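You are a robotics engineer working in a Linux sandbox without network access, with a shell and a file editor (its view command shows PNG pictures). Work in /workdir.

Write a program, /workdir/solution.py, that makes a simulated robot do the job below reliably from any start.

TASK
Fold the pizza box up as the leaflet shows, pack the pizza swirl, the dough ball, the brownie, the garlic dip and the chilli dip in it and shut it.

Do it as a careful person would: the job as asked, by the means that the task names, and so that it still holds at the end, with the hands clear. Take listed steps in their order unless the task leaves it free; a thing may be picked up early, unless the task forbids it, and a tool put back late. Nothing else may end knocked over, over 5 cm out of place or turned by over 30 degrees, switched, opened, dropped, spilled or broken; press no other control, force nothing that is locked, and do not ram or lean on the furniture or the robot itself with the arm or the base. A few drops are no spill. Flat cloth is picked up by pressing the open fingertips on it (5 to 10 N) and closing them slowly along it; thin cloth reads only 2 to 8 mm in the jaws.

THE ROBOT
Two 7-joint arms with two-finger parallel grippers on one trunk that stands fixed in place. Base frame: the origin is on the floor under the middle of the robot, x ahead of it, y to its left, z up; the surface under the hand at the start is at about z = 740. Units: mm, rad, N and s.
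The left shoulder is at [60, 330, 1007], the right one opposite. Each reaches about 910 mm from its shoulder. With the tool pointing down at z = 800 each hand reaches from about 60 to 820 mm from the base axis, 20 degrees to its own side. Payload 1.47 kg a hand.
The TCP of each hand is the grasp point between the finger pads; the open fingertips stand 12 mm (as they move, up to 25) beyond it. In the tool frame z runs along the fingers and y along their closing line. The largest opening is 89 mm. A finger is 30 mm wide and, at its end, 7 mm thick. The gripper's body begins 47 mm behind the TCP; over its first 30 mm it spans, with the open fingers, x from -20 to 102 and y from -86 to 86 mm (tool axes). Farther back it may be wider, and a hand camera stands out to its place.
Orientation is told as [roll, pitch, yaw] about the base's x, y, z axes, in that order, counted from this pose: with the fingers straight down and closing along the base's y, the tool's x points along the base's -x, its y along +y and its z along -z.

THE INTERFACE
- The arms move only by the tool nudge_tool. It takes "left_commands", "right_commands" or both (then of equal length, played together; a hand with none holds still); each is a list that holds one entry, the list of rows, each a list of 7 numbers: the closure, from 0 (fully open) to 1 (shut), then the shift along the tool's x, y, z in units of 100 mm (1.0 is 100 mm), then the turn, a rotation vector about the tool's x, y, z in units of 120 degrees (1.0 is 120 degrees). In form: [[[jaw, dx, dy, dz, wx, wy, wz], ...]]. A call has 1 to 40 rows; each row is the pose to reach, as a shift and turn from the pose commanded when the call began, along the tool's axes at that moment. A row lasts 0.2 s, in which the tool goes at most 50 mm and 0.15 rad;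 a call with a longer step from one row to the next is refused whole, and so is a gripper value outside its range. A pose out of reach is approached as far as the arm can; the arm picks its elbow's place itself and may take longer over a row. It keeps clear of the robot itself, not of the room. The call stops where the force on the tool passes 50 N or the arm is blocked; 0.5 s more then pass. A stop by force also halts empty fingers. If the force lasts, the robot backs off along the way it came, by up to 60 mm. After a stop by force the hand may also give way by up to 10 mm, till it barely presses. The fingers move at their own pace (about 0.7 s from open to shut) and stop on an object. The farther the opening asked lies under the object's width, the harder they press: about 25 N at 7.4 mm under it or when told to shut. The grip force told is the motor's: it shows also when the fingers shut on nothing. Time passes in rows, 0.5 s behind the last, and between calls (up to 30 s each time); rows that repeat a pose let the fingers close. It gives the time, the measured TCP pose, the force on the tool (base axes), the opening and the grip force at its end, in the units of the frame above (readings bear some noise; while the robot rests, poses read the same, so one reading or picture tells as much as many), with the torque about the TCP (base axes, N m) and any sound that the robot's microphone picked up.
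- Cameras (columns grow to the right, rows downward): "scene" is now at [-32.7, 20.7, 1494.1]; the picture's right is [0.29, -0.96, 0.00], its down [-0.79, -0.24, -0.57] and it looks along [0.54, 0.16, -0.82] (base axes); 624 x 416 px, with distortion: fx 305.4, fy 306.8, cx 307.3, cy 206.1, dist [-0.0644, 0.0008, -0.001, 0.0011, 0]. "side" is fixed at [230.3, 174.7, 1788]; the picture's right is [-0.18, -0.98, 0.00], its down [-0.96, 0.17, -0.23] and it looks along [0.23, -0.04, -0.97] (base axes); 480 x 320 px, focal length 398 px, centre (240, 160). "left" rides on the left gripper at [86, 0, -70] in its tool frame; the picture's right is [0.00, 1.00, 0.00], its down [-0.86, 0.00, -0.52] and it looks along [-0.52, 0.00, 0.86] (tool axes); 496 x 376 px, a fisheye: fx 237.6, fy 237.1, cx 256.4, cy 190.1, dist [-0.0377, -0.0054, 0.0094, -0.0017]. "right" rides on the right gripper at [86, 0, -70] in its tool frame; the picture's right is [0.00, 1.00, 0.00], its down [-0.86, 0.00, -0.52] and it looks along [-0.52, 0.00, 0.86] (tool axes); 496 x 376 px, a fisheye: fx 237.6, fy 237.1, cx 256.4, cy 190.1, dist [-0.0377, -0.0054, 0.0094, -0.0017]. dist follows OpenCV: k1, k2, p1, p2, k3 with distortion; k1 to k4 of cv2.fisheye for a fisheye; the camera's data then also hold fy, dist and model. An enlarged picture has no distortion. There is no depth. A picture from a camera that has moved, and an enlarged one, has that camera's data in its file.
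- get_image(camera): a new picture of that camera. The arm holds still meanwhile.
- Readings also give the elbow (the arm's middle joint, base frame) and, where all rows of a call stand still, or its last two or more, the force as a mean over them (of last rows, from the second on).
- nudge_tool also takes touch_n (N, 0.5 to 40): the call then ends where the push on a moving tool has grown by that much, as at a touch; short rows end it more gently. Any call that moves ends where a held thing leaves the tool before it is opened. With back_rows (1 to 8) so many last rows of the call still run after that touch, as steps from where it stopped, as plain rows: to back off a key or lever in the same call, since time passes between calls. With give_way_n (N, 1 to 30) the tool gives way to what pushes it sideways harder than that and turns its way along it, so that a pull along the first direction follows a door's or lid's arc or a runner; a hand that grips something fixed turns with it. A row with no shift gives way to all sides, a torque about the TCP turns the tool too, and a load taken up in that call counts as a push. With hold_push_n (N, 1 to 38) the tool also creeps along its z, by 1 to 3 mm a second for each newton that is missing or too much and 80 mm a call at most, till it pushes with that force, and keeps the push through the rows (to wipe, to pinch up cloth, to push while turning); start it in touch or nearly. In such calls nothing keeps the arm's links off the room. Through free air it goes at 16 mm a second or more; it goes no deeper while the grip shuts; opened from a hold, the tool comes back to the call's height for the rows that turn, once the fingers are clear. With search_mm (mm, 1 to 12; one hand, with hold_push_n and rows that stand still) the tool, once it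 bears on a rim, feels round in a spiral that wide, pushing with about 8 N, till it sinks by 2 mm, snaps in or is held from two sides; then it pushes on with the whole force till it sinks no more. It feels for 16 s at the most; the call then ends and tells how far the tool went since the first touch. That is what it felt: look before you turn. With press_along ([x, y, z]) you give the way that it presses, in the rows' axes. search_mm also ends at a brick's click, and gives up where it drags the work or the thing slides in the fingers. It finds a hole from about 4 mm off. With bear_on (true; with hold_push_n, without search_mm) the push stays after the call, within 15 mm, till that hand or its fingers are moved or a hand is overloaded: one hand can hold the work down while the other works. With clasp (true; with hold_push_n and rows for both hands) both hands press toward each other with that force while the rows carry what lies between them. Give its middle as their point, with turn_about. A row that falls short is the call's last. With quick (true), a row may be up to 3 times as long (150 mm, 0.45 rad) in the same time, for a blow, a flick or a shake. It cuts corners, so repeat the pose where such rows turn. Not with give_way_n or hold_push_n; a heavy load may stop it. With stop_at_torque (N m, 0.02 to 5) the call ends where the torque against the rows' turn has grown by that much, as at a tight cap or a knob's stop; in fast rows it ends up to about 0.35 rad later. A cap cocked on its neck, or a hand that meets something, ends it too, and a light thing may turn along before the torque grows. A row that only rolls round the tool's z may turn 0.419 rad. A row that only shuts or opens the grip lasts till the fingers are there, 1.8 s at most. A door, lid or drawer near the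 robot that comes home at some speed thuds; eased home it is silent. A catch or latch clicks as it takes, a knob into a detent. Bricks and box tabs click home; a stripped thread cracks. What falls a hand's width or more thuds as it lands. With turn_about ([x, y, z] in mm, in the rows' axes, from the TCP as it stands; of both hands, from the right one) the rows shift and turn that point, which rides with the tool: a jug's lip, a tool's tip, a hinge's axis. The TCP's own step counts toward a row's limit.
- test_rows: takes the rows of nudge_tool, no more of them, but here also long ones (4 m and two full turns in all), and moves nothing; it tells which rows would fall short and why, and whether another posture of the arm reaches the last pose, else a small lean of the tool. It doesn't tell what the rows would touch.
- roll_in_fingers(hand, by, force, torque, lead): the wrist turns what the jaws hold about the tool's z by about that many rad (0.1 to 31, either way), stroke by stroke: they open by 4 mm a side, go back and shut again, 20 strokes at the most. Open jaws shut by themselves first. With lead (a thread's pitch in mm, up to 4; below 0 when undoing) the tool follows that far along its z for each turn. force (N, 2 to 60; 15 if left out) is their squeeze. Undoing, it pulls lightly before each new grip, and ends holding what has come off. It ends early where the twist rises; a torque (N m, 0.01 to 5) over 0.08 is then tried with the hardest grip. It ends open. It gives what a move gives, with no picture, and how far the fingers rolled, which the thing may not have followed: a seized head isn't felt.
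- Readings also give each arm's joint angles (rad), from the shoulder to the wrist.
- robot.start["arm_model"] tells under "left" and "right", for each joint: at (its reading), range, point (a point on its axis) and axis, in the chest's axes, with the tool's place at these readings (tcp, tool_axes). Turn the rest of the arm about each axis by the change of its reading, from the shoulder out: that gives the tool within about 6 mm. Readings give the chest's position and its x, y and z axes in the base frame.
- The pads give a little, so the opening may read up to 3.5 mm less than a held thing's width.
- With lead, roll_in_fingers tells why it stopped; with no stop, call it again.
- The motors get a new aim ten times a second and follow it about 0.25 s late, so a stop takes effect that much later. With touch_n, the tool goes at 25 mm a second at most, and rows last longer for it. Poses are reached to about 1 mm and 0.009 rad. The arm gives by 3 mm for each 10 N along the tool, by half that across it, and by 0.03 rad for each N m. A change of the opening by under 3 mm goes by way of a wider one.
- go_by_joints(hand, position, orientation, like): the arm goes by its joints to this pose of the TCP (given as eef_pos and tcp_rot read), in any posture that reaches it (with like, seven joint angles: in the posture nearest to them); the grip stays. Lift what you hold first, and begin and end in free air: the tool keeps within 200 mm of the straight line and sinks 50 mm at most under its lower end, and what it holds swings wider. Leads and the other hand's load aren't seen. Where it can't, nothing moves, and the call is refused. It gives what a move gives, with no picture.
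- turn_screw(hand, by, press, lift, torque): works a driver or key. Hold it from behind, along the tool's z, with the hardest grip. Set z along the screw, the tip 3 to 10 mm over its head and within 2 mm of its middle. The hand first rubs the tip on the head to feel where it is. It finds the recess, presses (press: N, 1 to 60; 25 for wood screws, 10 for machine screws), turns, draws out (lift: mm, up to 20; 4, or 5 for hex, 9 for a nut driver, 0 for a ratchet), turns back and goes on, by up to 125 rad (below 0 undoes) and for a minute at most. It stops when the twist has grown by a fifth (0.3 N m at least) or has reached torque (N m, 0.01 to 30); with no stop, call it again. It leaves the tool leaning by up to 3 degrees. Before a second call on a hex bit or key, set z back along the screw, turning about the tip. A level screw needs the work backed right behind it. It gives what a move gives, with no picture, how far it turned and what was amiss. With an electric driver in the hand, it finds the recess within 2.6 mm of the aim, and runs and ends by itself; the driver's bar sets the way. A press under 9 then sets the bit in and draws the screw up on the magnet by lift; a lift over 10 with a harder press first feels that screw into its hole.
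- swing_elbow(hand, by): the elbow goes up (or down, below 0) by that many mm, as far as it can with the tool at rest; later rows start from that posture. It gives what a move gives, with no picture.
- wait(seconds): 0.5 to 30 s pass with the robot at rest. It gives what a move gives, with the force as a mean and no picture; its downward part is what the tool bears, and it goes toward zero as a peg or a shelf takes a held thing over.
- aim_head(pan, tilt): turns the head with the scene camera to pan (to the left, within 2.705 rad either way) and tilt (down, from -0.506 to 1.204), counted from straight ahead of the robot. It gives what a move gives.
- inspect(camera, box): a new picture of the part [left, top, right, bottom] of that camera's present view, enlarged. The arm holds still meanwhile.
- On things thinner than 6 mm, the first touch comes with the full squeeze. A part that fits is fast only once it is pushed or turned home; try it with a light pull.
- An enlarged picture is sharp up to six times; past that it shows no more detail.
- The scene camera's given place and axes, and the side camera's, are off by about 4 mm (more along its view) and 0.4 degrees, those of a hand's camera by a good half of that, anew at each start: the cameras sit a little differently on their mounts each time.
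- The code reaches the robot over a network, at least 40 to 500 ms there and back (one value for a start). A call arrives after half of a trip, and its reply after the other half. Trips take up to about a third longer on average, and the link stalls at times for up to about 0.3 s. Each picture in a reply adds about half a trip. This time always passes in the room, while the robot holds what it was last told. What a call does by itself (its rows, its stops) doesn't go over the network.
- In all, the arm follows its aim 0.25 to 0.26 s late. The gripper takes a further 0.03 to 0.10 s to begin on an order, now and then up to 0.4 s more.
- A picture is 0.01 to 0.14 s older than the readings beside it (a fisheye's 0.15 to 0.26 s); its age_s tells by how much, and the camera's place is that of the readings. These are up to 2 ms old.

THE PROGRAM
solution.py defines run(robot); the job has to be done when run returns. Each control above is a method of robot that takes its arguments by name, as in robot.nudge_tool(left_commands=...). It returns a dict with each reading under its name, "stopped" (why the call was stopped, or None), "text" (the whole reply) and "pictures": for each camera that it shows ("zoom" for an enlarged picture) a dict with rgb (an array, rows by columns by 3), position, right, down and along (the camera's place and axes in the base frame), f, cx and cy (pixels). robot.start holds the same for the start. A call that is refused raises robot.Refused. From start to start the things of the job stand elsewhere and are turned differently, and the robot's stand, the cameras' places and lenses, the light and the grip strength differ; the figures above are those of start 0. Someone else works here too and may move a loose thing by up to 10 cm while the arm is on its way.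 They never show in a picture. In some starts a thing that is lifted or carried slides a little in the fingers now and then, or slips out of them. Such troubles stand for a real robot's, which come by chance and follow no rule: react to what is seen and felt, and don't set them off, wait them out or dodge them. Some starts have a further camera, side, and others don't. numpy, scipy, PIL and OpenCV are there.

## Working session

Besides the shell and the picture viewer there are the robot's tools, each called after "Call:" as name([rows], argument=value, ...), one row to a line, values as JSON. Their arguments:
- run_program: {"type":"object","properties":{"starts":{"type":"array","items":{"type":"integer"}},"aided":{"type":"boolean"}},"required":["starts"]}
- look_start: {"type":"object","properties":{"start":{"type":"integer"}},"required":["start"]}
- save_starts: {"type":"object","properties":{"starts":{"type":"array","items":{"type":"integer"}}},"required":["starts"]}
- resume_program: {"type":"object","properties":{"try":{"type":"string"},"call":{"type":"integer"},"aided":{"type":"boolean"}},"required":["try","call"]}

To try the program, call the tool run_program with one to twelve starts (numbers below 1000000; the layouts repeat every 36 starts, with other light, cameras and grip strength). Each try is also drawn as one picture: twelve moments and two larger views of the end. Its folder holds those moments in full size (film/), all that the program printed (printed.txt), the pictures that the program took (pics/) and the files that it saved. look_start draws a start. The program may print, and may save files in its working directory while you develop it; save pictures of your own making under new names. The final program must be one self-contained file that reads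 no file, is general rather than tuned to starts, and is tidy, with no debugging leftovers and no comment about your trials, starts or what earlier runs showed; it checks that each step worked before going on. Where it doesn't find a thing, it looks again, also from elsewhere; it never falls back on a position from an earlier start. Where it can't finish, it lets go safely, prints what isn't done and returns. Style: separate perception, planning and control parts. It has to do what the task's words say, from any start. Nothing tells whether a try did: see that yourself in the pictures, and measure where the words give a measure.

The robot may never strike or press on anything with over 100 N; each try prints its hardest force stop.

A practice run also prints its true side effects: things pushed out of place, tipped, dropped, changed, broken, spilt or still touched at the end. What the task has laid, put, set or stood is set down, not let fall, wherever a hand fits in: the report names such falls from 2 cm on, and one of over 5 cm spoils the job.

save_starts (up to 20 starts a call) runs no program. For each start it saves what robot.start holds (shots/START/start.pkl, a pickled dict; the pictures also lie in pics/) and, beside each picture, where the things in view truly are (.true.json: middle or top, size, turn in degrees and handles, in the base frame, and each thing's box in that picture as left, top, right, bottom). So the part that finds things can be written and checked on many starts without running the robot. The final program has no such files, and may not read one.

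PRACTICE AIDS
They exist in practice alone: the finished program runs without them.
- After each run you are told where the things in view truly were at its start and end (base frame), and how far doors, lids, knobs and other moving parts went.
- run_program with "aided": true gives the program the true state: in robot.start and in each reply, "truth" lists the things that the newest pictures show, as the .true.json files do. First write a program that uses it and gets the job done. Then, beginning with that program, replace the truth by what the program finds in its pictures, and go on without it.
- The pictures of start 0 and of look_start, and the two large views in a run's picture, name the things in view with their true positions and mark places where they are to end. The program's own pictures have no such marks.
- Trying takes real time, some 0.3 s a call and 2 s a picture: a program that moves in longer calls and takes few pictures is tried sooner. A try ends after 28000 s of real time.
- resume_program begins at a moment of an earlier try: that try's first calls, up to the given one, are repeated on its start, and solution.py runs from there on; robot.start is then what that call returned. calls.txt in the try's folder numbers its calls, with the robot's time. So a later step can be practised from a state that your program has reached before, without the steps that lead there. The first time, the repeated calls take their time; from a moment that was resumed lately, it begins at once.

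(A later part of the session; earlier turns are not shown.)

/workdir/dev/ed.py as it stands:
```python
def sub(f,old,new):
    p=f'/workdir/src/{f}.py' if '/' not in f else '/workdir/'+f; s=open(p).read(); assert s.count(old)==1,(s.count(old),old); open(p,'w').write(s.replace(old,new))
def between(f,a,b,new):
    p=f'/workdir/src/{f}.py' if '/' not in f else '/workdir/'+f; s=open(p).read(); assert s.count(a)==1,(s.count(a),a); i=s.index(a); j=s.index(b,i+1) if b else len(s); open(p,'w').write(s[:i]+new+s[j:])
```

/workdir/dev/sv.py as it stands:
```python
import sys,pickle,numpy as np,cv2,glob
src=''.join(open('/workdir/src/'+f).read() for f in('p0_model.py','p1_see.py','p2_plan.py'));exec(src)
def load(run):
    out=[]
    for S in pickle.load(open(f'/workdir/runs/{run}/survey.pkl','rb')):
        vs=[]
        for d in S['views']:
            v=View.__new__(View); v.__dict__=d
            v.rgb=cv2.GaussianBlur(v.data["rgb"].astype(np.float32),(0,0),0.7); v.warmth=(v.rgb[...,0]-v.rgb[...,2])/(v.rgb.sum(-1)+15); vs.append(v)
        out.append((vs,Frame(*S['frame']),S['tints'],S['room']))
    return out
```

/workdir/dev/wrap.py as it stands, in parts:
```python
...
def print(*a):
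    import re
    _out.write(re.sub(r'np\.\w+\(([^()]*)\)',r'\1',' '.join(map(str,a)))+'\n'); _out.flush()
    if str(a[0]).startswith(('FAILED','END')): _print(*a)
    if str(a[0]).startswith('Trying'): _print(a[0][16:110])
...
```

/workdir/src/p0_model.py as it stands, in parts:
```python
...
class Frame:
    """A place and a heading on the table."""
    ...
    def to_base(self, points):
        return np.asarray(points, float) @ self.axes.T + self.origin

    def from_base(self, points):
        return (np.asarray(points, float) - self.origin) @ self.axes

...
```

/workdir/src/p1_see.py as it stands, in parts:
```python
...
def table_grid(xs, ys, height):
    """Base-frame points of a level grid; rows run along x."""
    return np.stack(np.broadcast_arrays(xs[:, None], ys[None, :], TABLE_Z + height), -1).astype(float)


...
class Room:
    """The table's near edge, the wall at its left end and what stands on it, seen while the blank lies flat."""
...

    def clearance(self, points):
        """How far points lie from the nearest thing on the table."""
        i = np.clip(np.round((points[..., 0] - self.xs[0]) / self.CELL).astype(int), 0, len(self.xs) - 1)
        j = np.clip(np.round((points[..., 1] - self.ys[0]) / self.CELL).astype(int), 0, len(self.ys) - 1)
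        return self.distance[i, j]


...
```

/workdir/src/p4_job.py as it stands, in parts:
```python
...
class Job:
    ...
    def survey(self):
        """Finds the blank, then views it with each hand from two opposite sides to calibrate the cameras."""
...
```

Call:
run_program(starts=[13,32], aided=true)

```text
start 13: the program ran to its end; ended at 91 s after 46 calls; force stops 0; side effects: yellow cloth was pushed out of place; picture: runs/077_start13/film.png
truly, at the start (base frame, mm): pizza box middle [413.0, 51.0, 741.0], turned 167.0 degrees; pizza swirl middle [550.0, 451.0, 761.0], turned -101.0 degrees; pizza box inside top [413.0, 49.0, 743.0], turned 167.0 degrees; dough ball middle [456.0, 468.0, 764.0], turned -61.0 degrees; brownie middle [363.0, 486.0, 760.0], turned -93.0 degrees; garlic dip middle [489.0, 383.0, 762.0], turned 79.0 degrees; chilli dip middle [395.0, 401.0, 762.0], turned 99.0 degrees; pizza box left side middle [528.0, 24.0, 741.0], turned to -0.0 degrees (shut 90.0, open 0.0); white serving board middle [449.0, 429.0, 745.0], turned 79.0 degrees; pizza box front wall middle [441.0, 171.0, 742.0], turned to 0.1 degrees (shut 90.0, open 0.0); pizza box back wall middle [385.0, -69.0, 742.0], turned to 0.0 degrees (shut 90.0, open 0.0); pizza box left front ear middle [556.0, 144.0, 742.0], turned to 0.1 degrees (shut 90.0, open 0.0); pizza box left back ear middle [501.0, -95.0, 742.0], turned to 0.0 degrees (shut 90.0, open 0.0); pizza box wall top middle [448.0, 200.0, 742.0], turned to -0.0 degrees (shut 90.0, open 0.0); pizza box right side middle [298.0, 77.0, 741.0], turned to 0.0 degrees (shut 90.0, open 0.0); pizza box inner wall middle [454.0, 229.0, 742.0], turned to -0.0 degrees (shut 90.0, open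 0.0)
truly, at the end (base frame, mm): pizza box middle [424.0, 50.0, 741.0], turned 165.0 degrees; pizza swirl middle [550.0, 451.0, 761.0], turned -101.0 degrees; pizza box inside top [424.0, 49.0, 743.0], turned 165.0 degrees; dough ball middle [456.0, 468.0, 764.0], turned -61.0 degrees; brownie middle [363.0, 486.0, 760.0], turned -93.0 degrees; garlic dip middle [489.0, 383.0, 762.0], turned 79.0 degrees; chilli dip middle [395.0, 401.0, 762.0], turned 99.0 degrees; pizza box lid middle [361.0, -183.0, 743.0], turned to 0.8 degrees (shut 90.0, open 0.0); yellow cloth middle [347.0, -410.0, 757.0]; pizza box lid flap middle [332.0, -289.0, 755.0], turned to 28.2 degrees (shut 90.0, open 0.0); pizza box right lid wing middle [256.0, -158.0, 743.0], turned to 1.3 degrees (shut 90.0, open 0.0); pizza box back wall middle [392.0, -69.0, 742.0], turned to 0.0 degrees (shut 90.0, open 0.0); pizza box left lid wing middle [464.0, -214.0, 744.0], turned to 1.7 degrees (shut 90.0, open 0.0); red-striped towel middle [486.0, -320.0, 756.0]; pizza box right back ear middle [278.0, -37.0, 742.0], turned to 0.7 degrees (shut 90.0, open 0.0); pizza box left back ear middle [506.0, -99.0, 742.0], turned to 0.1 degrees (shut 90.0, open 0.0)
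truly, parts that move: pizza box left side turns from 90 (shut) to 0 (open) degrees: -0 at the start, -0 to -0 on the way, -0 at the end; pizza box front wall turns from 90 (shut) to 0 (open) degrees: 0.1 at the start, 0.1 to 0.1 on the way, 0.1 at the end; pizza box back wall turns from 90 (shut) to 0 (open) degrees: 0 at the start, -0.9 to 0.3 on the way, 0 at the end; pizza box left front ear turns from 90 (shut) to 0 (open) degrees: 0.1 at the start, 0.1 to 0.1 on the way, 0.1 at the end; pizza box left back ear turns from 90 (shut) to 0 (open) degrees: 0 at the start, 0 to 0.1 on the way, 0.1 at the end; pizza box wall top turns from 90 (shut) to 0 (open) degrees: -0 at the start, -0 to -0 on the way, -0 at the end; pizza box right side turns from 90 (shut) to 0 (open) degrees: 0 at the start, 0 to 0 on the way, 0 at the end; pizza box inner wall turns from 90 (shut) to 0 (open) degrees: -0 at the start, -0 to -0 on the way, -0 at the end
END t=91 k2=1 k3=28 Fw=2 Nw=1

start 32: the program ran to its end; ended at 85 s after 48 calls; force stops 0; side effects: none; picture: runs/077_start32/film.png
truly, at the start (base frame, mm): pizza box middle [482.0, 163.0, 741.0], turned 177.0 degrees; pizza swirl middle [474.0, 575.0, 761.0], turned -85.0 degrees; pizza box inside top [482.0, 161.0, 743.0], turned 177.0 degrees; dough ball middle [379.0, 567.0, 764.0], turned -45.0 degrees; brownie middle [285.0, 559.0, 760.0], turned -77.0 degrees; garlic dip middle [434.0, 493.0, 762.0], turned 95.0 degrees; chilli dip middle [338.0, 486.0, 762.0], turned 115.0 degrees; white serving board middle [383.0, 527.0, 745.0], turned 95.0 degrees; pizza box left back ear middle [593.0, 34.0, 741.0], turned to 0.0 degrees (shut 90.0, open 0.0); pizza box back wall middle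 [476.0, 40.0, 742.0], turned to 0.1 degrees (shut 90.0, open 0.0); pizza box left lid wing middle [577.0, -87.0, 743.0], turned to -0.0 degrees (shut 90.0, open 0.0); pizza box lid middle [469.0, -78.0, 743.0], turned to 0.7 degrees (shut 90.0, open 0.0); pizza box inner wall middle [491.0, 345.0, 742.0], turned to 0.0 degrees (shut 90.0, open 0.0); pizza box wall top middle [490.0, 316.0, 742.0], turned to 0.0 degrees (shut 90.0, open 0.0); pizza box left side middle [600.0, 157.0, 741.0], turned to 0.0 degrees (shut 90.0, open 0.0); pizza box right front ear middle [370.0, 291.0, 742.0], turned to 0.0 degrees (shut 90.0, open 0.0)
truly, at the end (base frame, mm): pizza box middle [488.0, 154.0, 741.0], turned 174.0 degrees; pizza swirl middle [474.0, 575.0, 761.0], turned -85.0 degrees; pizza box inside top [488.0, 152.0, 743.0], turned 174.0 degrees; dough ball middle [379.0, 567.0, 764.0], turned -45.0 degrees; brownie middle [285.0, 559.0, 760.0], turned -77.0 degrees; garlic dip middle [434.0, 493.0, 762.0], turned 95.0 degrees; chilli dip middle [338.0, 486.0, 762.0], turned 115.0 degrees; red-striped towel middle [486.0, -250.0, 761.0]; pizza box lid middle [463.0, -86.0, 743.0], turned to 0.6 degrees (shut 90.0, open 0.0); pizza box lid flap middle [451.0, -197.0, 752.0], turned to 20.7 degrees (shut 90.0, open 0.0); pizza box back wall middle [475.0, 31.0, 742.0], turned to 0.1 degrees (shut 90.0, open 0.0); pizza box left lid wing middle [570.0, -101.0, 743.0], turned to 0.0 degrees (shut 90.0, open 0.0); pizza box right lid wing middle [355.0, -78.0, 743.0], turned to 0.1 degrees (shut 90.0, open 0.0); pizza box left back ear middle [592.0, 20.0, 742.0], turned to 0.2 degrees (shut 90.0, open 0.0); pizza box right back ear middle [358.0, 44.0, 742.0], turned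 to 0.3 degrees (shut 90.0, open 0.0); yellow cloth middle [318.0, -253.0, 759.0]
truly, parts that move: pizza box left back ear turns from 90 (shut) to 0 (open) degrees: 0 at the start, 0 to 0.2 on the way, 0.2 at the end; pizza box back wall turns from 90 (shut) to 0 (open) degrees: 0.1 at the start, -0.2 to 0.4 on the way, 0.1 at the end; pizza box left lid wing turns from 90 (shut) to 0 (open) degrees: -0 at the start, -0 to -0 on the way, 0 at the end; pizza box lid turns from 90 (shut) to 0 (open) degrees: 0.7 at the start, 0 to 12.8 on the way, 0.6 at the end; pizza box inner wall turns from 90 (shut) to 0 (open) degrees: 0 at the start, 0 to 0 on the way, 0 at the end; pizza box wall top turns from 90 (shut) to 0 (open) degrees: 0 at the start, 0 to 0 on the way, 0 at the end; pizza box left side turns from 90 (shut) to 0 (open) degrees: 0 at the start, 0 to 0 on the way, 0 at the end; pizza box right front ear turns from 90 (shut) to 0 (open) degrees: 0 at the start, 0 to 0 on the way, 0 at the end
END t=85 k3=21
```

```bash
cd /workdir; for s in 13 32; do cut -c1-200 runs/077_start$s/out.txt; grep -v "^  *!" runs/077_start$s/calls_log.txt | sed -n '/== 1/,$p' | sed 's/ y-[0-9]* l\[[^]]*\]//g; s/ e[0-9,-]* / /g; s/perform>park_cloths//; s/(still) n0//; s/  */ /g' | cut -c1-160 | head -45; done
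```

```text
== 0 find the blank (call 0, t=0, real 0)
   survey True [413.3  50.6 -13.1] (602.0, 188.0, [259, 26]) {}
== 1 get the cloth off the blank (call 16, t=14, real 28)
tip [  28.6 -333.1    0. ]
  PIC pinched 7.8 {'pizza box': [414, 52, 741], 'yellow cloth': [321, -351, 759], 'red-striped towel': [490, -320, 759]} Nw=1
   tug [  28.6 -345.   230. ] 14 True [  28.9 -344.9  219.1] [0.1 0.2 0. ] 3.2
  PIC [  29. -345.  230.] 14 True {'pizza box': [425, 49, 742], 'yellow cloth': [361, -324, 891], 'red-striped towel': [488, -320, 756]} Nbe=1 k1=-1 k3=28 Fw=8 Nw=1
END t=91 k2=1 k3=28 Fw=2 Nw=1
== 1 get the cloth off the blank
17 t=21 >travel | R n14 [ 0.2 -429.1 188.7] w0.1 F[ 0.1 -0.1 0. ] k2=1
18 t=25 >travel | L n18 [ -0.3 -229.1 45.1] w0.0 F[ 0.3 -0.5 0. ] k2=1
19 t=29 >travel | R n16 [ 27. -351.5 61.6] w70.1 F[ 0.1 -0.1 0. ] k2=1
20 t=33 | R n16 [ 31.1 -351.2 7.9] w70.1 F[-0.3 -0.5 2.1] Nw=1
21 t=43 | R n12 [ 30.1 -352.1 8.4] w8.7 F[-0.6 -1.2 5.5] Nw=1
22 t=44 | R n1 [ 27.3 -352.5 12.6] w7.8 F[-0.6 -0. 0.2] Nw=1
25 t=45 >hold_down>touch_down | L n1 [ -0.7 -245.6 9.2] w0.0 F[-0.8 0.4 0.8] Nw=1
26 t=47 >hold_down>touch_down | L n7 [ 0.5 -244.8 6.4] w0.0 F[-0.4 0.9 2. ] Nw=1
27 t=48 >hold_down>press>bear | L n5 [ 0. -244.6 5.5] w0.0 F[ 1.8 -2.7 6.4] Nw=1
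28 t=50 >hold_down>press>bear | L n5 [ -0.2 -244.3 4.7] w0.0 F[ 0.5 -1.4 14.3] k3=1 Fw=1 Nw=1
29 t=52 >hold_down>press>bear | L n4 [ -0.2 -244.3 4.5] w0.0 F[ 0.1 -1.3 16. ] k3=2 Fw=1 Nw=1
30 t=54 >tug>tug>push | L [ -1.3 -245.7 6.7] w0.0 F[-2.8 0.9 21.3] | R n9 [ 26.6 -351.4 32.7] w3.5 F[ 1.1 3.1 -10.9] k2=2 k3=5 Fw=1 Nw=1
31 t=57 >tug>tug>push | L [ -1.5 -246.1 8.5] w0.0 F[-4.1 0.5 23.9] | R n9 [ 26.5 -351. 39.4] w3.5 F[ 1.9 2.8 -12.8] k2=3 k3=7 Fw=1 Nw=1
32 t=59 >tug>tug>push | L [ -1.1 -247.7 12.9] w0.0 F[-4.2 0.6 29.4] | R n9 [ 25.5 -350.5 52.3] w3.5 F[ 2.1 3.5 -16.4] k2=6 k3=8 Fw=1 Nw=1
33 t=62 >tug>tug>push | L [ -0.5 -250.2 19.1] w0.0 F[-6.3 1. 39.1] | R n9 [ 24.2 -350.2 70.6] w3.5 F[ 1.7 5.1 -20.1] k2=10 k3=12 Fw=1 Nw=1
34 t=64 >tug>tug>push | L [ -0.2 -252.8 23. ] w0.0 F[-7.4 -1.1 45.3] | R n9 [ 23.8 -348.8 86.8] w3.5 F[ 2.5 8. -25.4] k2=12 k3=21 Fw=1 Nw=1
35 t=66 >tug>tug>push | L [ 0.2 -254.6 25.4] w0.0 F[-7.4 -1.7 45.9] | R n9 [ 24. -349. 105.] w3.2 F[ 1.7 5.6 -25.1] k2=14 k3=29 Fw=1 Nw=1
36 t=69 >tug>tug>push | L [ -0.5 -242.6 4.2] w0.0 F[-0.8 3.3 18.5] | R n9 [ 29.7 -347.9 136.5] w3.2 F[-0.1 -0.2 0.3] Nbe=1 k1=-1 k3=28 Fw=8 Nw=1
37 t=71 >tug>tug>push | L [ -0.5 -242.7 4.3] w0.0 F[-1.5 2.3 18.1] | R n7 [ 28.8 -346.8 171.8] w3.2 F[ 0.1 -0.3 0. ] Nbe=1 k1=-1 k3=28 Fw=8 Nw=1
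38 t=73 >tug>tug>push | L [ -0.5 -242.7 4.3] w0.0 F[-1.5 2.4 18.1] | R n5 [ 28.5 -346.5 201.7] w3.2 F[-0.1 -0.2 0.3] Nbe=1 k1=-1 k3=28 Fw=8 Nw=1
39 t=74 >tug>tug>push | L [ -0.5 -242.7 4.2] w0.0 F[-1.5 2.5 17.6] | R n3 [ 28.9 -344.9 219.1] w3.2 F[0.1 0.2 0. ] Nbe=1 k1=-1 k3=28 Fw=8 Nw=1
42 t=80 | L [ -0.4 -242.8 4.4] w0.0 F[-1.8 2.5 17.9] | R n22 [ 30.1 -441.1 29.1] w3.2 F[-0.3 -0.3 0.7] k1=-1 k3=28 Fw=8 Nw=1
43 t=87 | L [ -0.4 -242.8 4.4] w0.0 F[-2. 2.5 18.8] | R n6 [ 29.5 -440.7 29.3] w59.8 F[ 0. -0.2 -0.2] k1=-1 k3=28 Fw=8 Nw=1
44 t=88 | L [ -0.3 -242.8 4.4] w0.0 F[-0.9 2.9 19.5] | R n2 [ 29.1 -441.5 109.2] w59.8 F[ 0.3 -0.4 -0.2] k1=-1 k3=28 Fw=8 Nw=1
45 t=90 >release>let_go | L n4 [ -0.3 -241.4 13.1] w0.0 F[-0.3 -1. 0.4] k2=1 k3=28 Fw=2 Nw=1
46 t=91 >release | L n3 [ -0.8 -240. 96.2] w0.0 F[-1.4 -0. -0.6] k2=1 k3=28 Fw=2 Nw=1
== 0 find the blank (call 0, t=0, real 0)
   survey True [482.5 163.2  -3. ] (702.0, 192.0, [15, 465]) {}
== 1 get the cloth off the blank (call 16, t=12, real 27)
tip [  63.1 -296.9    0. ]
  PIC pinched 3.6 {'pizza box': [480, 164, 742], 'red-striped towel': [490, -216, 759], 'yellow cloth': [318, -254, 760]} 
   tug [  63.1 -345.   230. ] 14 False [  46.6 -329.8   35.9] [  2.7  -2.6 -14.6] 3.6
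  PIC [  63. -345.  230.] 14 False {'pizza box': [479, 166, 742], 'red-striped towel': [488, -215, 771], 'yellow cloth': [318, -254, 760]} k2=5 k3=13
   tug [  63.1 -345.   230. ] 24 True [  61.7 -343.3  213.9] [ -0.7   1.8 -16.4] 2.9
  PIC [  63. -345.  230.] 24 True {'pizza box': [488, 153, 742], 'red-striped towel': [505, -212, 855], 'yellow cloth': [318, -254, 760]} k2=9 k3=13
END t=85 k3=21
== 1 get the cloth off the blank
17 t=19 >travel | R n15 [ 0.1 -429.9 190.3] w0.0 F[-0.2 -0.5 0.7] 
18 t=23 >travel | L n19 [ 0.5 -229.7 43. ] w0.1 F[ 1.2 -0. -0.2] 
19 t=27 >travel | R n16 [ 44.7 -324.9 59.8] w69.4 F[ 0.8 0.1 -0.3] 
20 t=31 | R n15 [ 46. -324.2 7.7] w69.9 F[ 0.4 -0.1 2.2] k3=1
21 t=40 | R n12 [ 46.4 -324.4 9.4] w7.2 F[1. 0.1 2.8] 
22 t=41 | R n1 [ 45. -325.5 14. ] w3.6 F[ 0.3 -0.4 -0.5] 
25 t=42 >hold_down>touch_down | L n1 [ 1.4 -244.4 11.6] w0.1 F[-0.3 -0.4 -0.7] 
26 t=44 >hold_down>touch_down | L n8 [ 0. -244.8 6.8] w0.1 F[-0.4 -0.7 0.3] k2=1 k3=1
27 t=46 >hold_down>press>bear | L n5 [ -0.3 -244.3 5.7] w0.1 F[ 2. -2. 6.9] k3=1
28 t=47 >hold_down>press>bear | L n5 [ -0.2 -244.5 4.7] w0.1 F[-0.4 -0.3 13.5] k3=1
29 t=50 >tug>tug>push | L [ 0.6 -243. 8.1] w0.1 F[-2.4 4.5 21.8] | R n9 [ 45.8 -329. 26.9] w3.6 F[ 2.3 -2.4 -10.4] k2=3 k3=11
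30 t=52 >tug>tug>push | L [ 0.4 -243.1 10.6] w0.1 F[-4.5 6.5 25.1] | R n9 [ 46.4 -328.9 32.2] w3.6 F[ 2.1 -2.6 -12.7] k2=4 k3=11
31 t=54 >tug>tug>push | L [ 0. -243.2 11.3] w0.1 F[-4.3 4.8 27. ] | R n9 [ 46.5 -329.2 34.9] w3.6 F[ 4.1 -2.4 -14.2] k2=5 k3=12
32 t=57 >tug>tug>push | L [ 0.1 -243.3 11.5] w0.1 F[-4.5 4.4 28.2] | R n9 [ 46.6 -329.8 35.9] w3.6 F[ 2.7 -2.6 -14.6] k2=5 k3=13
35 t=60 >tug>tug>push | L [ 1.6 -245.6 20.4] w0.1 F[-6.9 5. 39.7] | R n9 [ 46.5 -331.7 56.9] w3.6 F[ 2.8 -2.1 -20.3] k2=11 k3=15
36 t=62 >tug>tug>push | L [ -1.2 -244.8 6. ] w0.1 F[-1.7 1. 17.7] | R n8 [ 53.1 -332.5 108. ] w3.2 F[-0. 0.8 -7.5] k2=1 k3=12
37 t=64 >tug>tug>push | L [ 2.5 -246. 13.4] w0.1 F[-1. 0.8 29.3] | R n6 [ 52.5 -335.2 138.4] w3.2 F[ -2. 3.2 -15.7] k2=6 k3=12
38 t=65 >tug>tug>push | L [ 2.1 -245.2 12.4] w0.1 F[-2. 2.5 27.5] | R n4 [ 56.7 -338.9 163. ] w3.2 F[ -0.3 0.2 -13.9] k2=6 k3=13
39 t=66 >tug>tug>push | L [ 3.3 -245.6 17.9] w0.1 F[-2.3 3.7 35.6] | R n3 [ 57.5 -340.2 178.8] w3.2 F[ -0.3 2.1 -17.5] k2=10 k3=13
40 t=68 >tug>tug>push | L [ 4.8 -246.5 22. ] w0.1 F[-2.9 3.6 41. ] | R n3 [ 58.8 -341.9 193.4] w3.2 F[ -0.9 2.4 -21.2] k2=13 k3=13
41 t=69 >tug>tug>push | L [ 3.4 -245.1 16.9] w0.1 F[-2.2 3.5 33. ] | R n3 [ 61.7 -343.3 213.9] w2.9 F[ -0.7 1.8 -16.4] k2=9 k3=13
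44 t=74 | L [ -0.7 -245. 4.8] w0.1 F[-0.1 -1.1 15.2] | R n22 [ 29.6 -441. 22.2] w2.9 F[-0.3 -0.2 0.3] k3=14
45 t=81 | L [ -0.6 -245. 4.8] w0.1 F[ 1.2 -1.8 14. ] | R n6 [ 29.5 -440.4 21.6] w60.4 F[-0.3 -0.2 -0.3] k3=14
46 t=83 | L [ -0.7 -244.9 4.6] w0.1 F[ 1.4 -1.5 14.1] | R n3 [ 28.7 -441.1 110.4] w60.4 F[ 0.3 -0.1 -0.2] k3=20
47 t=84 >release>let_go | L n4 [ -2.4 -245. 13.2] w0.1 F[0.7 0.2 0. ] k3=21
48 t=85 >release | L n3 [ -2.1 -244.8 94.6] w0.1 F[0.8 0.3 0.1] k3=21
```

```bash
cd /workdir; python -c "
import cv2,numpy as np
a=cv2.imread('runs/077_start13/tiles.png'); b=cv2.imread('runs/077_start32/tiles.png')
f=cv2.imread('runs/077_start32/film.png')[600:,640:]; 
im=np.vstack([np.hstack([a,cv2.resize(f,(450,300))]),b]); cv2.imwrite('v.png',np.clip(im*1.4,0,255).astype('uint8'))"; sed -n '30,37p' runs/077_start13/calls.txt | cut -c1-330
```

```text
30 54.2 s nudge_tool
31 56.6 s nudge_tool
32 59.1 s nudge_tool
33 61.6 s nudge_tool
34 64.0 s nudge_tool
35 66.5 s nudge_tool
36 69.0 s nudge_tool
37 71.1 s nudge_tool
```

View /workdir/v.png

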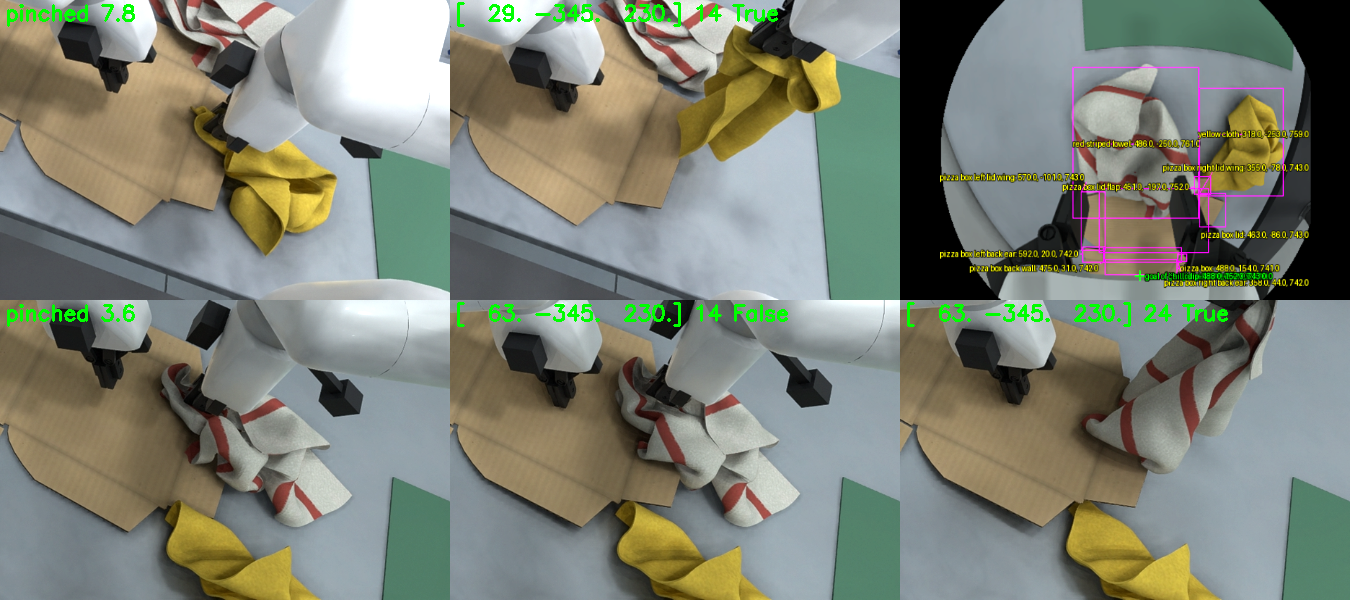

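```bash
cd /workdir; python - <<'E'
exec(open('/workdir/dev/ed.py').read())
sub('p1_see','''    def clearance(self, points):''','''    def middle_of_heap(self, point, radius=70):
        """The middle of the thing that lies at this point."""
        cells = table_grid(self.xs, self.ys, 0)[self.blocked > 0]
        for _ in range(8):
            point = cells[np.linalg.norm(cells - point, axis=1) < radius].mean(0)
        return point

    def clearance(self, points):''')
E
cat > /tmp/t.py <<'E'
exec(open('/workdir/dev/sv.py').read())
np.set_printoptions(precision=0,suppress=True)
T={'072_start13':[(319,-353),(490,-320)],'077_start13':[(319,-353),(490,-320)],'072_start19':[(590,-270)],'074_start98':[(489,-320)],'070_start26':[(489,-320)],'076_start57':[(540,-220)],'076_start93':[(540,-220)],'076_start27':[(590,-220)],'077_start32':[(490,-220),(318,-254)]}
for run,t in T.items():
    S=pickle.load(open(f'/workdir/runs/{run}/survey.pkl','rb'))[0]
    r=Room.__new__(Room); r.__dict__=S['room']; f=Frame(*S['frame'])
    for o,c in zip(sorted(r.on_blank,key=len,reverse=True),t):
        c=f.from_base((*c,740))
        print(run,c[:2],[(f.from_base(r.middle_of_heap(f.to_base(o.mean(0)),R))-c)[:2] for R in (60,70,80,90)])
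E
python /tmp/t.py
```

```text
072_start13 [  -1. -414.] [array([20., 23.]), array([15.,  6.]), array([11., -2.]), array([11.,  2.])]
072_start13 [ 158. -344.] [array([6., 6.]), array([ 8., -2.]), array([ 11., -14.]), array([ 13., -19.])]
077_start13 [  -1. -414.] [array([20., 23.]), array([15.,  6.]), array([11., -2.]), array([11.,  2.])]
077_start13 [ 158. -344.] [array([6., 6.]), array([ 8., -2.]), array([ 11., -14.]), array([ 12., -19.])]
072_start19 [ -23. -462.] [array([28., 25.]), array([20., 13.]), array([17., -1.]), array([ 16., -14.])]
074_start98 [ -13. -440.] [array([20., 12.]), array([10.,  0.]), array([  7., -12.]), array([  5., -23.])]
070_start26 [ -13. -440.] [array([25.,  7.]), array([16., -2.]), array([ 11., -13.]), array([  9., -22.])]
076_start57 [ -34. -417.] [array([27., 11.]), array([17., -2.]), array([ 10., -17.]), array([  5., -24.])]
076_start93 [ -35. -417.] [array([26., 10.]), array([15., -2.]), array([  7., -15.]), array([  3., -21.])]
076_start27 [ -60. -415.] [array([23.,  6.]), array([15., -3.]), array([  9., -13.]), array([  4., -23.])]
077_start32 [  27. -382.] [array([ 9., 16.]), array([13.,  1.]), array([ 16., -14.]), array([ 14., -19.])]
077_start32 [-142. -425.] [array([19., 40.]), array([11., 25.]), array([ 5., 11.]), array([ 7., 10.])]
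```

```bash
cd /workdir && ls dev src && cat src/p4_job.py
```

```text
dev:
build.py
e1.py
e10.py
e11.py
e12.py
e2.py
e3.py
e4.py
e5.py
e6.py
e7.py
e8.py
e9.py
ed.py
elb.py
fitk.py
fitk2.py
grect.py
ik.py
layouts.py
lib0.py
lib1.py
lib2.py
lib3.py
lib4.py
log.py
old_solution_046.py
ov.py
rect.py
rect2.py
rect3.py
rooms.pkl
sheet.py
src_051
src_062
src_067
src_072
src_073
src_074
sv.py
t1.py
t2.py
t3.py
t4.py
t5.py
t6.py
t7.py
t8.py
t9.py
w1.py
w2.py
w3.py
w4.py
w5.py
w6.py
wrap.py
x1.py
x2.py
x3.py
x_cloth.py
y1.py
y2.py
y3.py

src:
p0_model.py
p1_see.py
p2_plan.py
p3_ctl.py
p4_job.py


# =============================================================================================
# The job
# =============================================================================================

Step = namedtuple("Step", "words needs action")

ATTEMPTS = 5


class Job:
    """The steps in the leaflet's order, each checked before the next begins."""

    def __init__(self, robot):
        self.robot = robot
        self.arms = {hand: ArmModel(robot.start, hand) for hand in HANDS}
        self.eyes = Eyes(robot, self.arms)
        self.hands = Hands(robot, self.arms, self.eyes)
        self.attempt, self.holding, self.lifted, self.locked = 0, None, set(), False
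        self.parked, self.sightings, self.packed = [], {}, []

    def steps(self):
        def folding(crease, *needs):
            return Step(f"fold up the {crease.name}", crease_needs(crease, *needs), partial(self.fold, crease))

        return [
            Step("find the blank", None, self.survey),
            Step("get the cloth off the blank", None, self.park_cloths),
            folding(FAR_SIDE, PANELS, 60, 150),
            folding(NEAR_SIDE, PANELS, 50),
            *(Step(f"fold in the {name}", ear_needs(name), partial(self.fold_ear, name)) for name in EARS),
            Step("fold up the front wall", front_needs(), self.raise_front),
            Step("lock the front wall over the ears", None, self.lock_front),
            Step("get the lid's edge off the table", crease_needs(FLAP, TRAY, 42), self.lift_flap),
            Step("fold up the back wall", crease_needs(BACK_WALL, TRAY, 42), self.fold_back),
            folding(FAR_WING, TRAY, 58),
            folding(FLAP, TRAY, 42),
            folding(NEAR_WING, TRAY, 45),
            *(Step(f"pack the {name}", packing_needs(), partial(self.pack, name)) for name in FOODS),
            Step("shut the lid", packing_needs(), self.shut),
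            Step("put the cloth back", None, self.return_cloths)]

    def perform(self, step, later):
        """Does a step. After a setback it backs out, looks, and begins the step again."""
        self.hands.misses = 0
        for self.attempt in range(ATTEMPTS):
            try:
                if self.attempt:
                    self.back_out()
                    if self.eyes.room:
                        self.look()
                if step.needs:
                    self.make_room([s.needs for s in (step, *later) if s.needs])
                self.hands.mind_elbows()
                return step.action()
            except Trouble as trouble:
                if self.attempt == ATTEMPTS - 1:
                    raise
                print(f"Trying again to {step.words}: {trouble}")

    def back_out(self):
        """Sets down what is carried and takes both hands off the work."""
        hands = self.hands
        for hand in HANDS:
            hands.take_aim(hand, loaded=True)
        if hands.carrying:
            hands.set_down()
        hands.mind_elbows(leeway=40)
        for hand in hands.free():
            hands.back_out(hand)
        self.release()

    # ---- Looking ----

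    def in_box_frame(self, p):
        """A pose that is given in base axes."""
        frame = self.eyes.frame
        return pose(frame.from_base(p[:3] + TABLE_Z * Z), p[3] - frame.yaw, vec(*p[4:6], 0) @ frame.axes, p[6])

    def survey(self):
        """Finds the blank, then views it with each hand from two opposite sides to calibrate the cameras."""
        eyes = self.eyes
        views = eyes.find_blank()
        for pan in (0.3, -0.3, 0.9):
            if views is None:
                self.robot.aim_head(pan=pan, tilt=0.95)
                views = eyes.find_blank()
        if views is None:
            raise Trouble("no flat pizza box is in sight")
        x, y = np.clip(eyes.frame.x - 30, 380, 520), np.clip(eyes.frame.y, 50, 220)
        for yaw in (-90, -180, -270):
            self.hands.move(rest=1, **{hand: [self.in_box_frame(pose((x, y + dy, 210), yaw, opening=FULL_OPENING))]
                                       for hand, dy in (("left", 190), ("right", -230))})
            views += [eyes.view(camera) for camera in (HANDS + ("scene",))]
        if not eyes.calibrate(views + eyes.box_views(())):
            raise Trouble("the pictures of the blank do not agree")

    def look(self):
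        """Measures where the box is; if that fails, looks again with the hands raised."""
        hands = self.hands
        views = self.eyes.locate(hands.free(), held=bool(hands.pressing))
        if views is None:
            hands.move(rest=1, **{hand: [changed(hands.aimed(hand), height=190)] for hand in hands.free()})
            views = self.eyes.locate()
        if views is None:
            raise Trouble("the box is not where it can be seen")
        return views

    def hover(self, **spots):
        """Brings hands over the free box, and makes sure that it is still there."""
        self.hands.travel(**{hand: changed(spot, height=max(spot[2], 90)) for hand, spot in spots.items()})
        self.hands.mind_elbows()
        before = self.eyes.frame
        self.look()
        if self.eyes.frame.gap(before) > 25:
            raise Trouble("the box has moved")

    def check_angle(self, name, least, lowest=0):
        seen = self.eyes.angle_range(self.look(), name, lowest)
        if seen[0] < least:
            raise Trouble(f"the {name} does not stay up")

    # ---- Placing and holding the box ----

    def make_room(self, needs):
        """Slides the box if its place does not suit the first of these needs."""
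        eyes, hands = self.eyes, self.hands

        def spare(frame):
            return leeway(eyes.room, self.arms, needs[0], frame.origin[None], frame.yaw, hands.misses)[0]

        if spare(eyes.frame) > -7:
            return
        goal = choose_place(eyes.room, self.arms, needs, eyes.frame, hands.misses)
        if spare(eyes.frame) > spare(goal) - 6:
            return
        self.release()
        for tolerance in (14, 18, 30):
            if self.locked:
                hands.travel(right=CLEAR_OF_LID)
                self.hover(left=changed(PULL_GRIP, opening=36))
                hands.pull(goal)
            else:
                self.hover(**DRAG_SPOTS)
                hands.drag(goal)
            eyes.frame = goal
            self.look()
            if eyes.frame.gap(goal) < tolerance and (tolerance > 20 or spare(eyes.frame) > min(0, spare(goal)) - 5):
                return
        raise Trouble("the box does not slide")

    def park_cloths(self):
        """Holds the blank and draws off it what cloth lies on its lid."""
        eyes = self.eyes
        if self.attempt:
            self.survey()
        for _ in range(3):
            pulls = cloth_pulls(eyes.room, eyes.frame)
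            if not pulls:
                return
            start, end, back = pulls[0]
            self.hold(BLANK_BY_LEFT)
            self.hands.draw_cloth(self.in_box_frame(start), self.in_box_frame(end))
            self.parked.append((end, back))
            self.release()
            self.survey()
        raise Trouble("a cloth still lies on the lid")

    def return_cloths(self):
        while self.parked:
            self.hands.draw_cloth(*map(self.in_box_frame, self.parked[-1]))
            self.parked.pop()

    def hold(self, hold, toward=0 * Z, aside=None):
        """Has a hand press the card down, and lean on it `toward` the other hand so that it will not slide."""
        hands = self.hands
        if self.holding is not hold:
            self.release()
            hands.travel(**{OTHER[hold.hand]: hold.aside if aside is None else aside})
            way = lid_arc(range(55, 4, -10)) if hold is LID_BY_LEFT else [changed(hold.spot, shift=25 * Z)]
            self.hover(**{hold.hand: way[0]})
            self.holding, self.eyes.lid_down = hold, hold is LID_BY_LEFT
            hands.move(step=10 if hold is LID_BY_LEFT else 30, **{hold.hand: way})
        hands.hold_down(hold.hand, hold.spot, hold.force * Z - 6 * toward)

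    def release(self):
        hands, pressing = self.hands, list(self.hands.pressing)
        if self.eyes.lid_down:
            hands.travel(right=CLEAR_OF_LID)
        hands.let_go(*pressing)
        if self.eyes.lid_down:
            hands.move(step=6, left=lid_arc(range(8, 57, 8)))
        elif pressing:
            hands.move(**{hand: [changed(hands.aimed(hand), height=95)] for hand in pressing})
        self.holding, self.eyes.lid_down = None, False

    # ---- Folding ----

    def lift(self, crease, angles=(8, 20, 34, 48)):
        """Holds the card and gets a panel's edge off the table, pressing harder after each slip."""
        eyes = self.eyes
        self.hold(crease.hold, crease.out)
        if crease.name in self.lifted:
            self.look()
            self.hands.travel(**{crease.hand: crease.beside(12, 25)})
            return
        self.hands.travel(**{crease.hand: crease.beside(8, 90, 6)})
        self.look()
        overhangs = eyes.room.inland(eyes.frame.to_base(crease.hinge + crease.length * crease.out)) < 0
        eyes.mark({crease.name: 20})
        reached = self.hands.lift_edge(crease, angles, 13 + min(self.attempt, 3), overhangs)
        if reached is None or reached >= angles[-2]:
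            self.lifted.add(crease.name)
        if reached != angles[-1]:
            raise Trouble(f"the {crease.name}'s edge is not on the pad")

    def check_lifted(self, crease, name, least):
        """Looks whether a fold has taken; if not, the panel counts as flat again."""
        self.lifted.discard(crease.name)
        self.check_angle(name, least)

    def fold(self, crease):
        self.lift(crease)
        self.hands.bend_over(crease, crease.over + min(3 * self.attempt, 6))
        self.eyes.mark({crease.name: 0.66 * crease.over - 10})
        self.check_lifted(crease, crease.name, crease.least)

    def fold_ear(self, name):
        hands, hand = self.hands, OTHER[EARS[name].hand]
        down, inward, out = ear_path(name)
        self.hold(EARS[name])
        hands.travel(85, **{hand: down[0]})
        hands.move(step=25, **{hand: down[1:]})
        hands.move(step=8, rest=2, **{hand: inward})
        hands.wait(5)
        hands.move(step=15, **{hand: out})
        self.eyes.mark({name: 88})
        self.check_angle(name, -12, lowest=-50)

    def raise_front(self):
        hands = self.hands
        self.lift(INNER_WALL, (8, 20, 34, 46, 57))
        under, up, away = front_raise_path()
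        hands.move(step=8, left=under)
        self.eyes.mark({"front wall": 42, "wall top": 10, "inner wall": 14})
        hands.move(step=8, rest=2, left=up)
        hands.move(step=12, left=away)
        self.check_lifted(INNER_WALL, "front wall", 20)

    def lock_front(self):
        """The left hand rolls the inner wall over and keeps it there; the right presses the tabs into their slots."""
        hands = self.hands
        catch, roll = front_roll_path()
        self.hold(TRAY_BY_RIGHT, 0.5 * Y)
        hands.travel(75, left=catch[0])
        hands.move(step=8, rest=1, left=catch[1:])
        hands.move(step=4, left=roll)
        for _ in range(4):
            hands.move(step=3, rest=6, left=FRONT_SQUEEZING)
            if hands.opening("left") < 12:
                break
        else:
            raise Trouble("the inner wall does not go down")
        hands.move(step=4, left=[ROUND_FRONT_WALL])
        self.release()
        hands.mind_elbows()
        hands.travel(right=changed(ON_FRONT_WALL, shift=12 * Z))
        hands.hold_down("right", ON_FRONT_WALL, 34 * Z)
        for drop in (6, 11, 16):
            if hands.clicks < 2:
                hands.move(step=2, rest=3, left=[changed(ROUND_FRONT_WALL, shift=-drop * Z)])
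                hands.press("right", 34 * Z)
        hands.let_go("right")
        hands.move(right=[changed(ON_FRONT_WALL, height=75), changed(ON_FRONT_WALL, (-20, -60, 130))])
        hands.move(step=15, left=[changed(ROUND_FRONT_WALL, opening=40), changed(ROUND_FRONT_WALL, height=90, opening=40)])
        hands.move(left=[pose((0, 190, 130), -180, opening=60)])
        if hands.clicks < 2:
            raise Trouble("the tabs did not click into their slots")
        self.eyes.mark({"front wall": 90, "wall top": 86, "inner wall": 94, "far side": 89, "near side": 89,
                        "far front ear": 90, "near front ear": 90}, firm=True)
        self.check_angle("front wall", 76)
        self.locked = True

    def lift_flap(self):
        """Bends the flap up a little, so that a pad gets under the lid."""
        self.lift(FLAP)

    def fold_back(self):
        """Raises the back wall by the lid, and lays it back as far as it will go."""
        hands, eyes, crease = self.hands, self.eyes, BACK_WALL
        self.hold(crease.hold, aside=CLEAR_OF_LID)
        hands.travel(right=FLAP.beside(12, 90))
        self.look()
        hands.move(step=25, right=[FLAP.beside(12, 25)])
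        hands.move(step=8, right=[FLAP.beside(9, 5), FLAP.beside(-5, 5), FLAP.beside(-10, 12), crease.behind(12)])
        eyes.mark({"back wall": 22, "lid": 7})
        hands.move(step=16, rest=10, right=crease.sweep(16, crease.over))
        hands.move(step=20, right=crease.sweep(crease.over, 22) + [changed(crease.behind(22), shift=-45 * Y)])
        self.check_angle("back wall", 10)

    # ---- Packing ----

    def notice(self, views, around, radius):
        """Notes the foods that these pictures show near a base-frame point, and gives their names."""
        found = {name: find_food(views, self.eyes.tints, name, around, radius) for name in FOODS if name not in self.packed}
        self.sightings.update({name: sighting for name, sighting in found.items() if sighting})
        return [name for name in found if found[name]]

    def grasp_for(self, name):
        frame = self.eyes.frame
        obstacles = [(s.point, FOODS[n].length / 2) for n, s in self.sightings.items() if n != name]
        obstacles += [(point, 5) for point in frame.to_base(TRAY_WALLS)]
        return choose_grasp(name, self.sightings[name], frame, self.arms["left"].shoulder, obstacles, self.eyes.room.wall)

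    def over_food(self, name, grasp, height):
        return self.in_box_frame(gripping((*self.sightings[name].point[:2], height), grasp.yaw, grasp.tilt, grasp.width + 20))

    def search_food(self, name):
        """Looks for a food from above, from one place after the other."""
        eyes = self.eyes
        for x, y in ((430, eyes.room.wall - 200), (600, eyes.room.wall - 200), (eyes.frame.x - 50, eyes.frame.y)):
            self.hands.travel(left=self.in_box_frame(pose((x, y, 190), -180, opening=FULL_OPENING)))
            self.hands.wait(0.5)
            if name in self.notice([eyes.view("left"), eyes.view("scene")], vec(x + 60, y + 60), 280):
                return
        raise Trouble(f"the {name} is not to be seen")

    def spot_food(self, name):
        """Brings the left hand over a food, till a picture from there shows it where it was expected."""
        for _ in range(4):
            if name not in self.sightings:
                self.search_food(name)
            self.hands.travel(left=self.over_food(name, self.grasp_for(name), 100))
            self.hands.wait(0.5)
            view, expected = self.eyes.view("left"), self.sightings.pop(name).point
            self.notice([view], expected, 130)
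            sighting = find_food([view], self.eyes.tints, name, expected, 30)
            if sighting:
                self.sightings[name] = sighting
                return view
        raise Trouble(f"the {name} is not where it was seen")

    def pick(self, name, view):
        """Feels for the ground beside a food and grips it just above that."""
        hands, grasp = self.hands, self.grasp_for(name)
        hands.travel(left=self.over_food(name, grasp, 48))
        hands.move(step=4, touch=2.5, left=[self.over_food(name, grasp, -2)])
        ground = hands.measured("left")[2] - 15 * sin(abs(grasp.tilt))
        sighting = find_food([view], self.eyes.tints, name, self.sightings[name].point, 10, ground)
        if ground > BOARD + 9 or sighting is None:
            raise Trouble(f"the fingers came down on the {name}")
        self.sightings[name] = sighting
        grip = self.over_food(name, grasp, hands.measured("left")[2] + 5)
        hands.move(left=[grip])
        if not hands.grip(grip, FOODS[name].length):
            raise Trouble(f"the {name} is not between the fingers")
        return grasp

    def lies_well(self, name):
        return fits_in_box(name, *self.eyes.frame.from_base(self.sightings[name].point)[:2], self.contents())

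    def contents(self):
        return {name: self.eyes.frame.from_base(self.sightings[name].point)[:2] for name in self.packed}

    def pack(self, name):
        hands, eyes = self.hands, self.eyes
        self.release()
        view = self.spot_food(name)
        if not self.lies_well(name):
            grasp = self.pick(name, view)
            grip, contents = hands.aimed("left"), self.contents()
            hands.move(step=10, left=[changed(grip, shift=15 * Z)])
            hands.move(step=25, left=[changed(grip, height=CARRY_HEIGHT)])
            slot = gripping((*choose_slot(name, contents), CARRY_HEIGHT), -180, grasp.tilt, grip[6])
            hands.move(step=25, left=[slot])
            before = eyes.frame
            self.look()
            self.sightings.update({n: self.sightings[n]._replace(point=eyes.frame.to_base(before.from_base(self.sightings[n].point)))
                                   for n in self.packed})
            hands.move(step=25, left=[slot])
            hands.move(step=12, left=[changed(slot, height=42)])
            hands.set_down()
            hands.travel(left=pose((-50, 0, 130), -180, opening=FULL_OPENING))
            self.look()
            del self.sightings[name]
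            sighting = find_food([eyes.view("left")], eyes.tints, name, eyes.frame.origin, 95, CARD)
            if sighting is None:
                raise Trouble(f"the {name} does not show in the box")
            self.sightings[name] = sighting
            if not self.lies_well(name):
                raise Trouble(f"the {name} lies in the lid's way")
        self.packed.append(name)

    # ---- Shutting ----

    def shut(self):
        """The right hand brings the lid over; the left steadies the box, tucks the flap in and presses the lid home."""
        hands, eyes = self.hands, self.eyes
        hands.travel(250 if "lid" in self.lifted else 90, left=pose((0, 135, 90), -180, (0, 45)))
        views = self.look()
        start = 66 if "lid" in self.lifted else max(eyes.angle_range(views, "back wall", highest=80)[0] - 4, 8)
        hands.move(step=15, left=[BEFORE_FRONT_WALL, changed(BEFORE_FRONT_WALL, (0, 102.5, 38))])
        hands.travel(170, right=changed(under_lid(start), shift=-45 * Y + 10 * Z))
        self.lifted.add("lid")
        eyes.mark({"back wall": 50, "lid": 50})
        hands.move(step=15, right=[under_lid(a) for a in np.linspace(start, 90, 10)])
        hands.move(step=10, rest=1, right=LID_LOWERING)
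        hands.move(step=15, left=[BEFORE_FRONT_WALL, pose((0, 150, 125), -180, (0, 50), 30)])
        hands.move(step=15, left=[changed(on_flap(25, 62, 23, 50), shift=(0, 12, 12))])
        hands.move(step=4, left=FLAP_TUCKING + LID_PRESSING[:2])
        hands.move(step=4, left=LID_PRESSING[2:])
        hands.move(step=3, touch=6, left=[on_lid_end(48, 52, 12)])
        height = hands.measured("left", pad=1)[2]
        hands.move(step=15, right=OFF_LID)
        hands.move(step=10, left=[on_lid_end(80, 52, 12), on_lid_end(110, 52, 12)])
        hands.move(left=[pose((0, 190, 150), -180, opening=FULL_OPENING)])
        if height > SHUT_HEIGHT + 4:
            raise Trouble("the lid does not go down")
        hands.wait(3)
        eyes.mark({"back wall": 88, "lid": 93, "flap": 87, "far wing": 95, "near wing": 95})
        views = self.look()
        if eyes.angle_range(views, "lid", highest=100)[0] < 84:
            raise Trouble("the lid does not stay down")


def run(robot):
    job = Job(robot)
    steps = job.steps()
    for i, step in enumerate(steps):
        try:
            job.perform(step, steps[i + 1:])
        except (Trouble, robot.Refused) as trouble:
            print(f"Could not {step.words}: {trouble}")
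            print("Not done: " + "; ".join(s.words for s in steps[i:]))
            with suppress(Trouble, robot.Refused):
                job.back_out()
            return
    print("The box is folded, packed and shut.")
```

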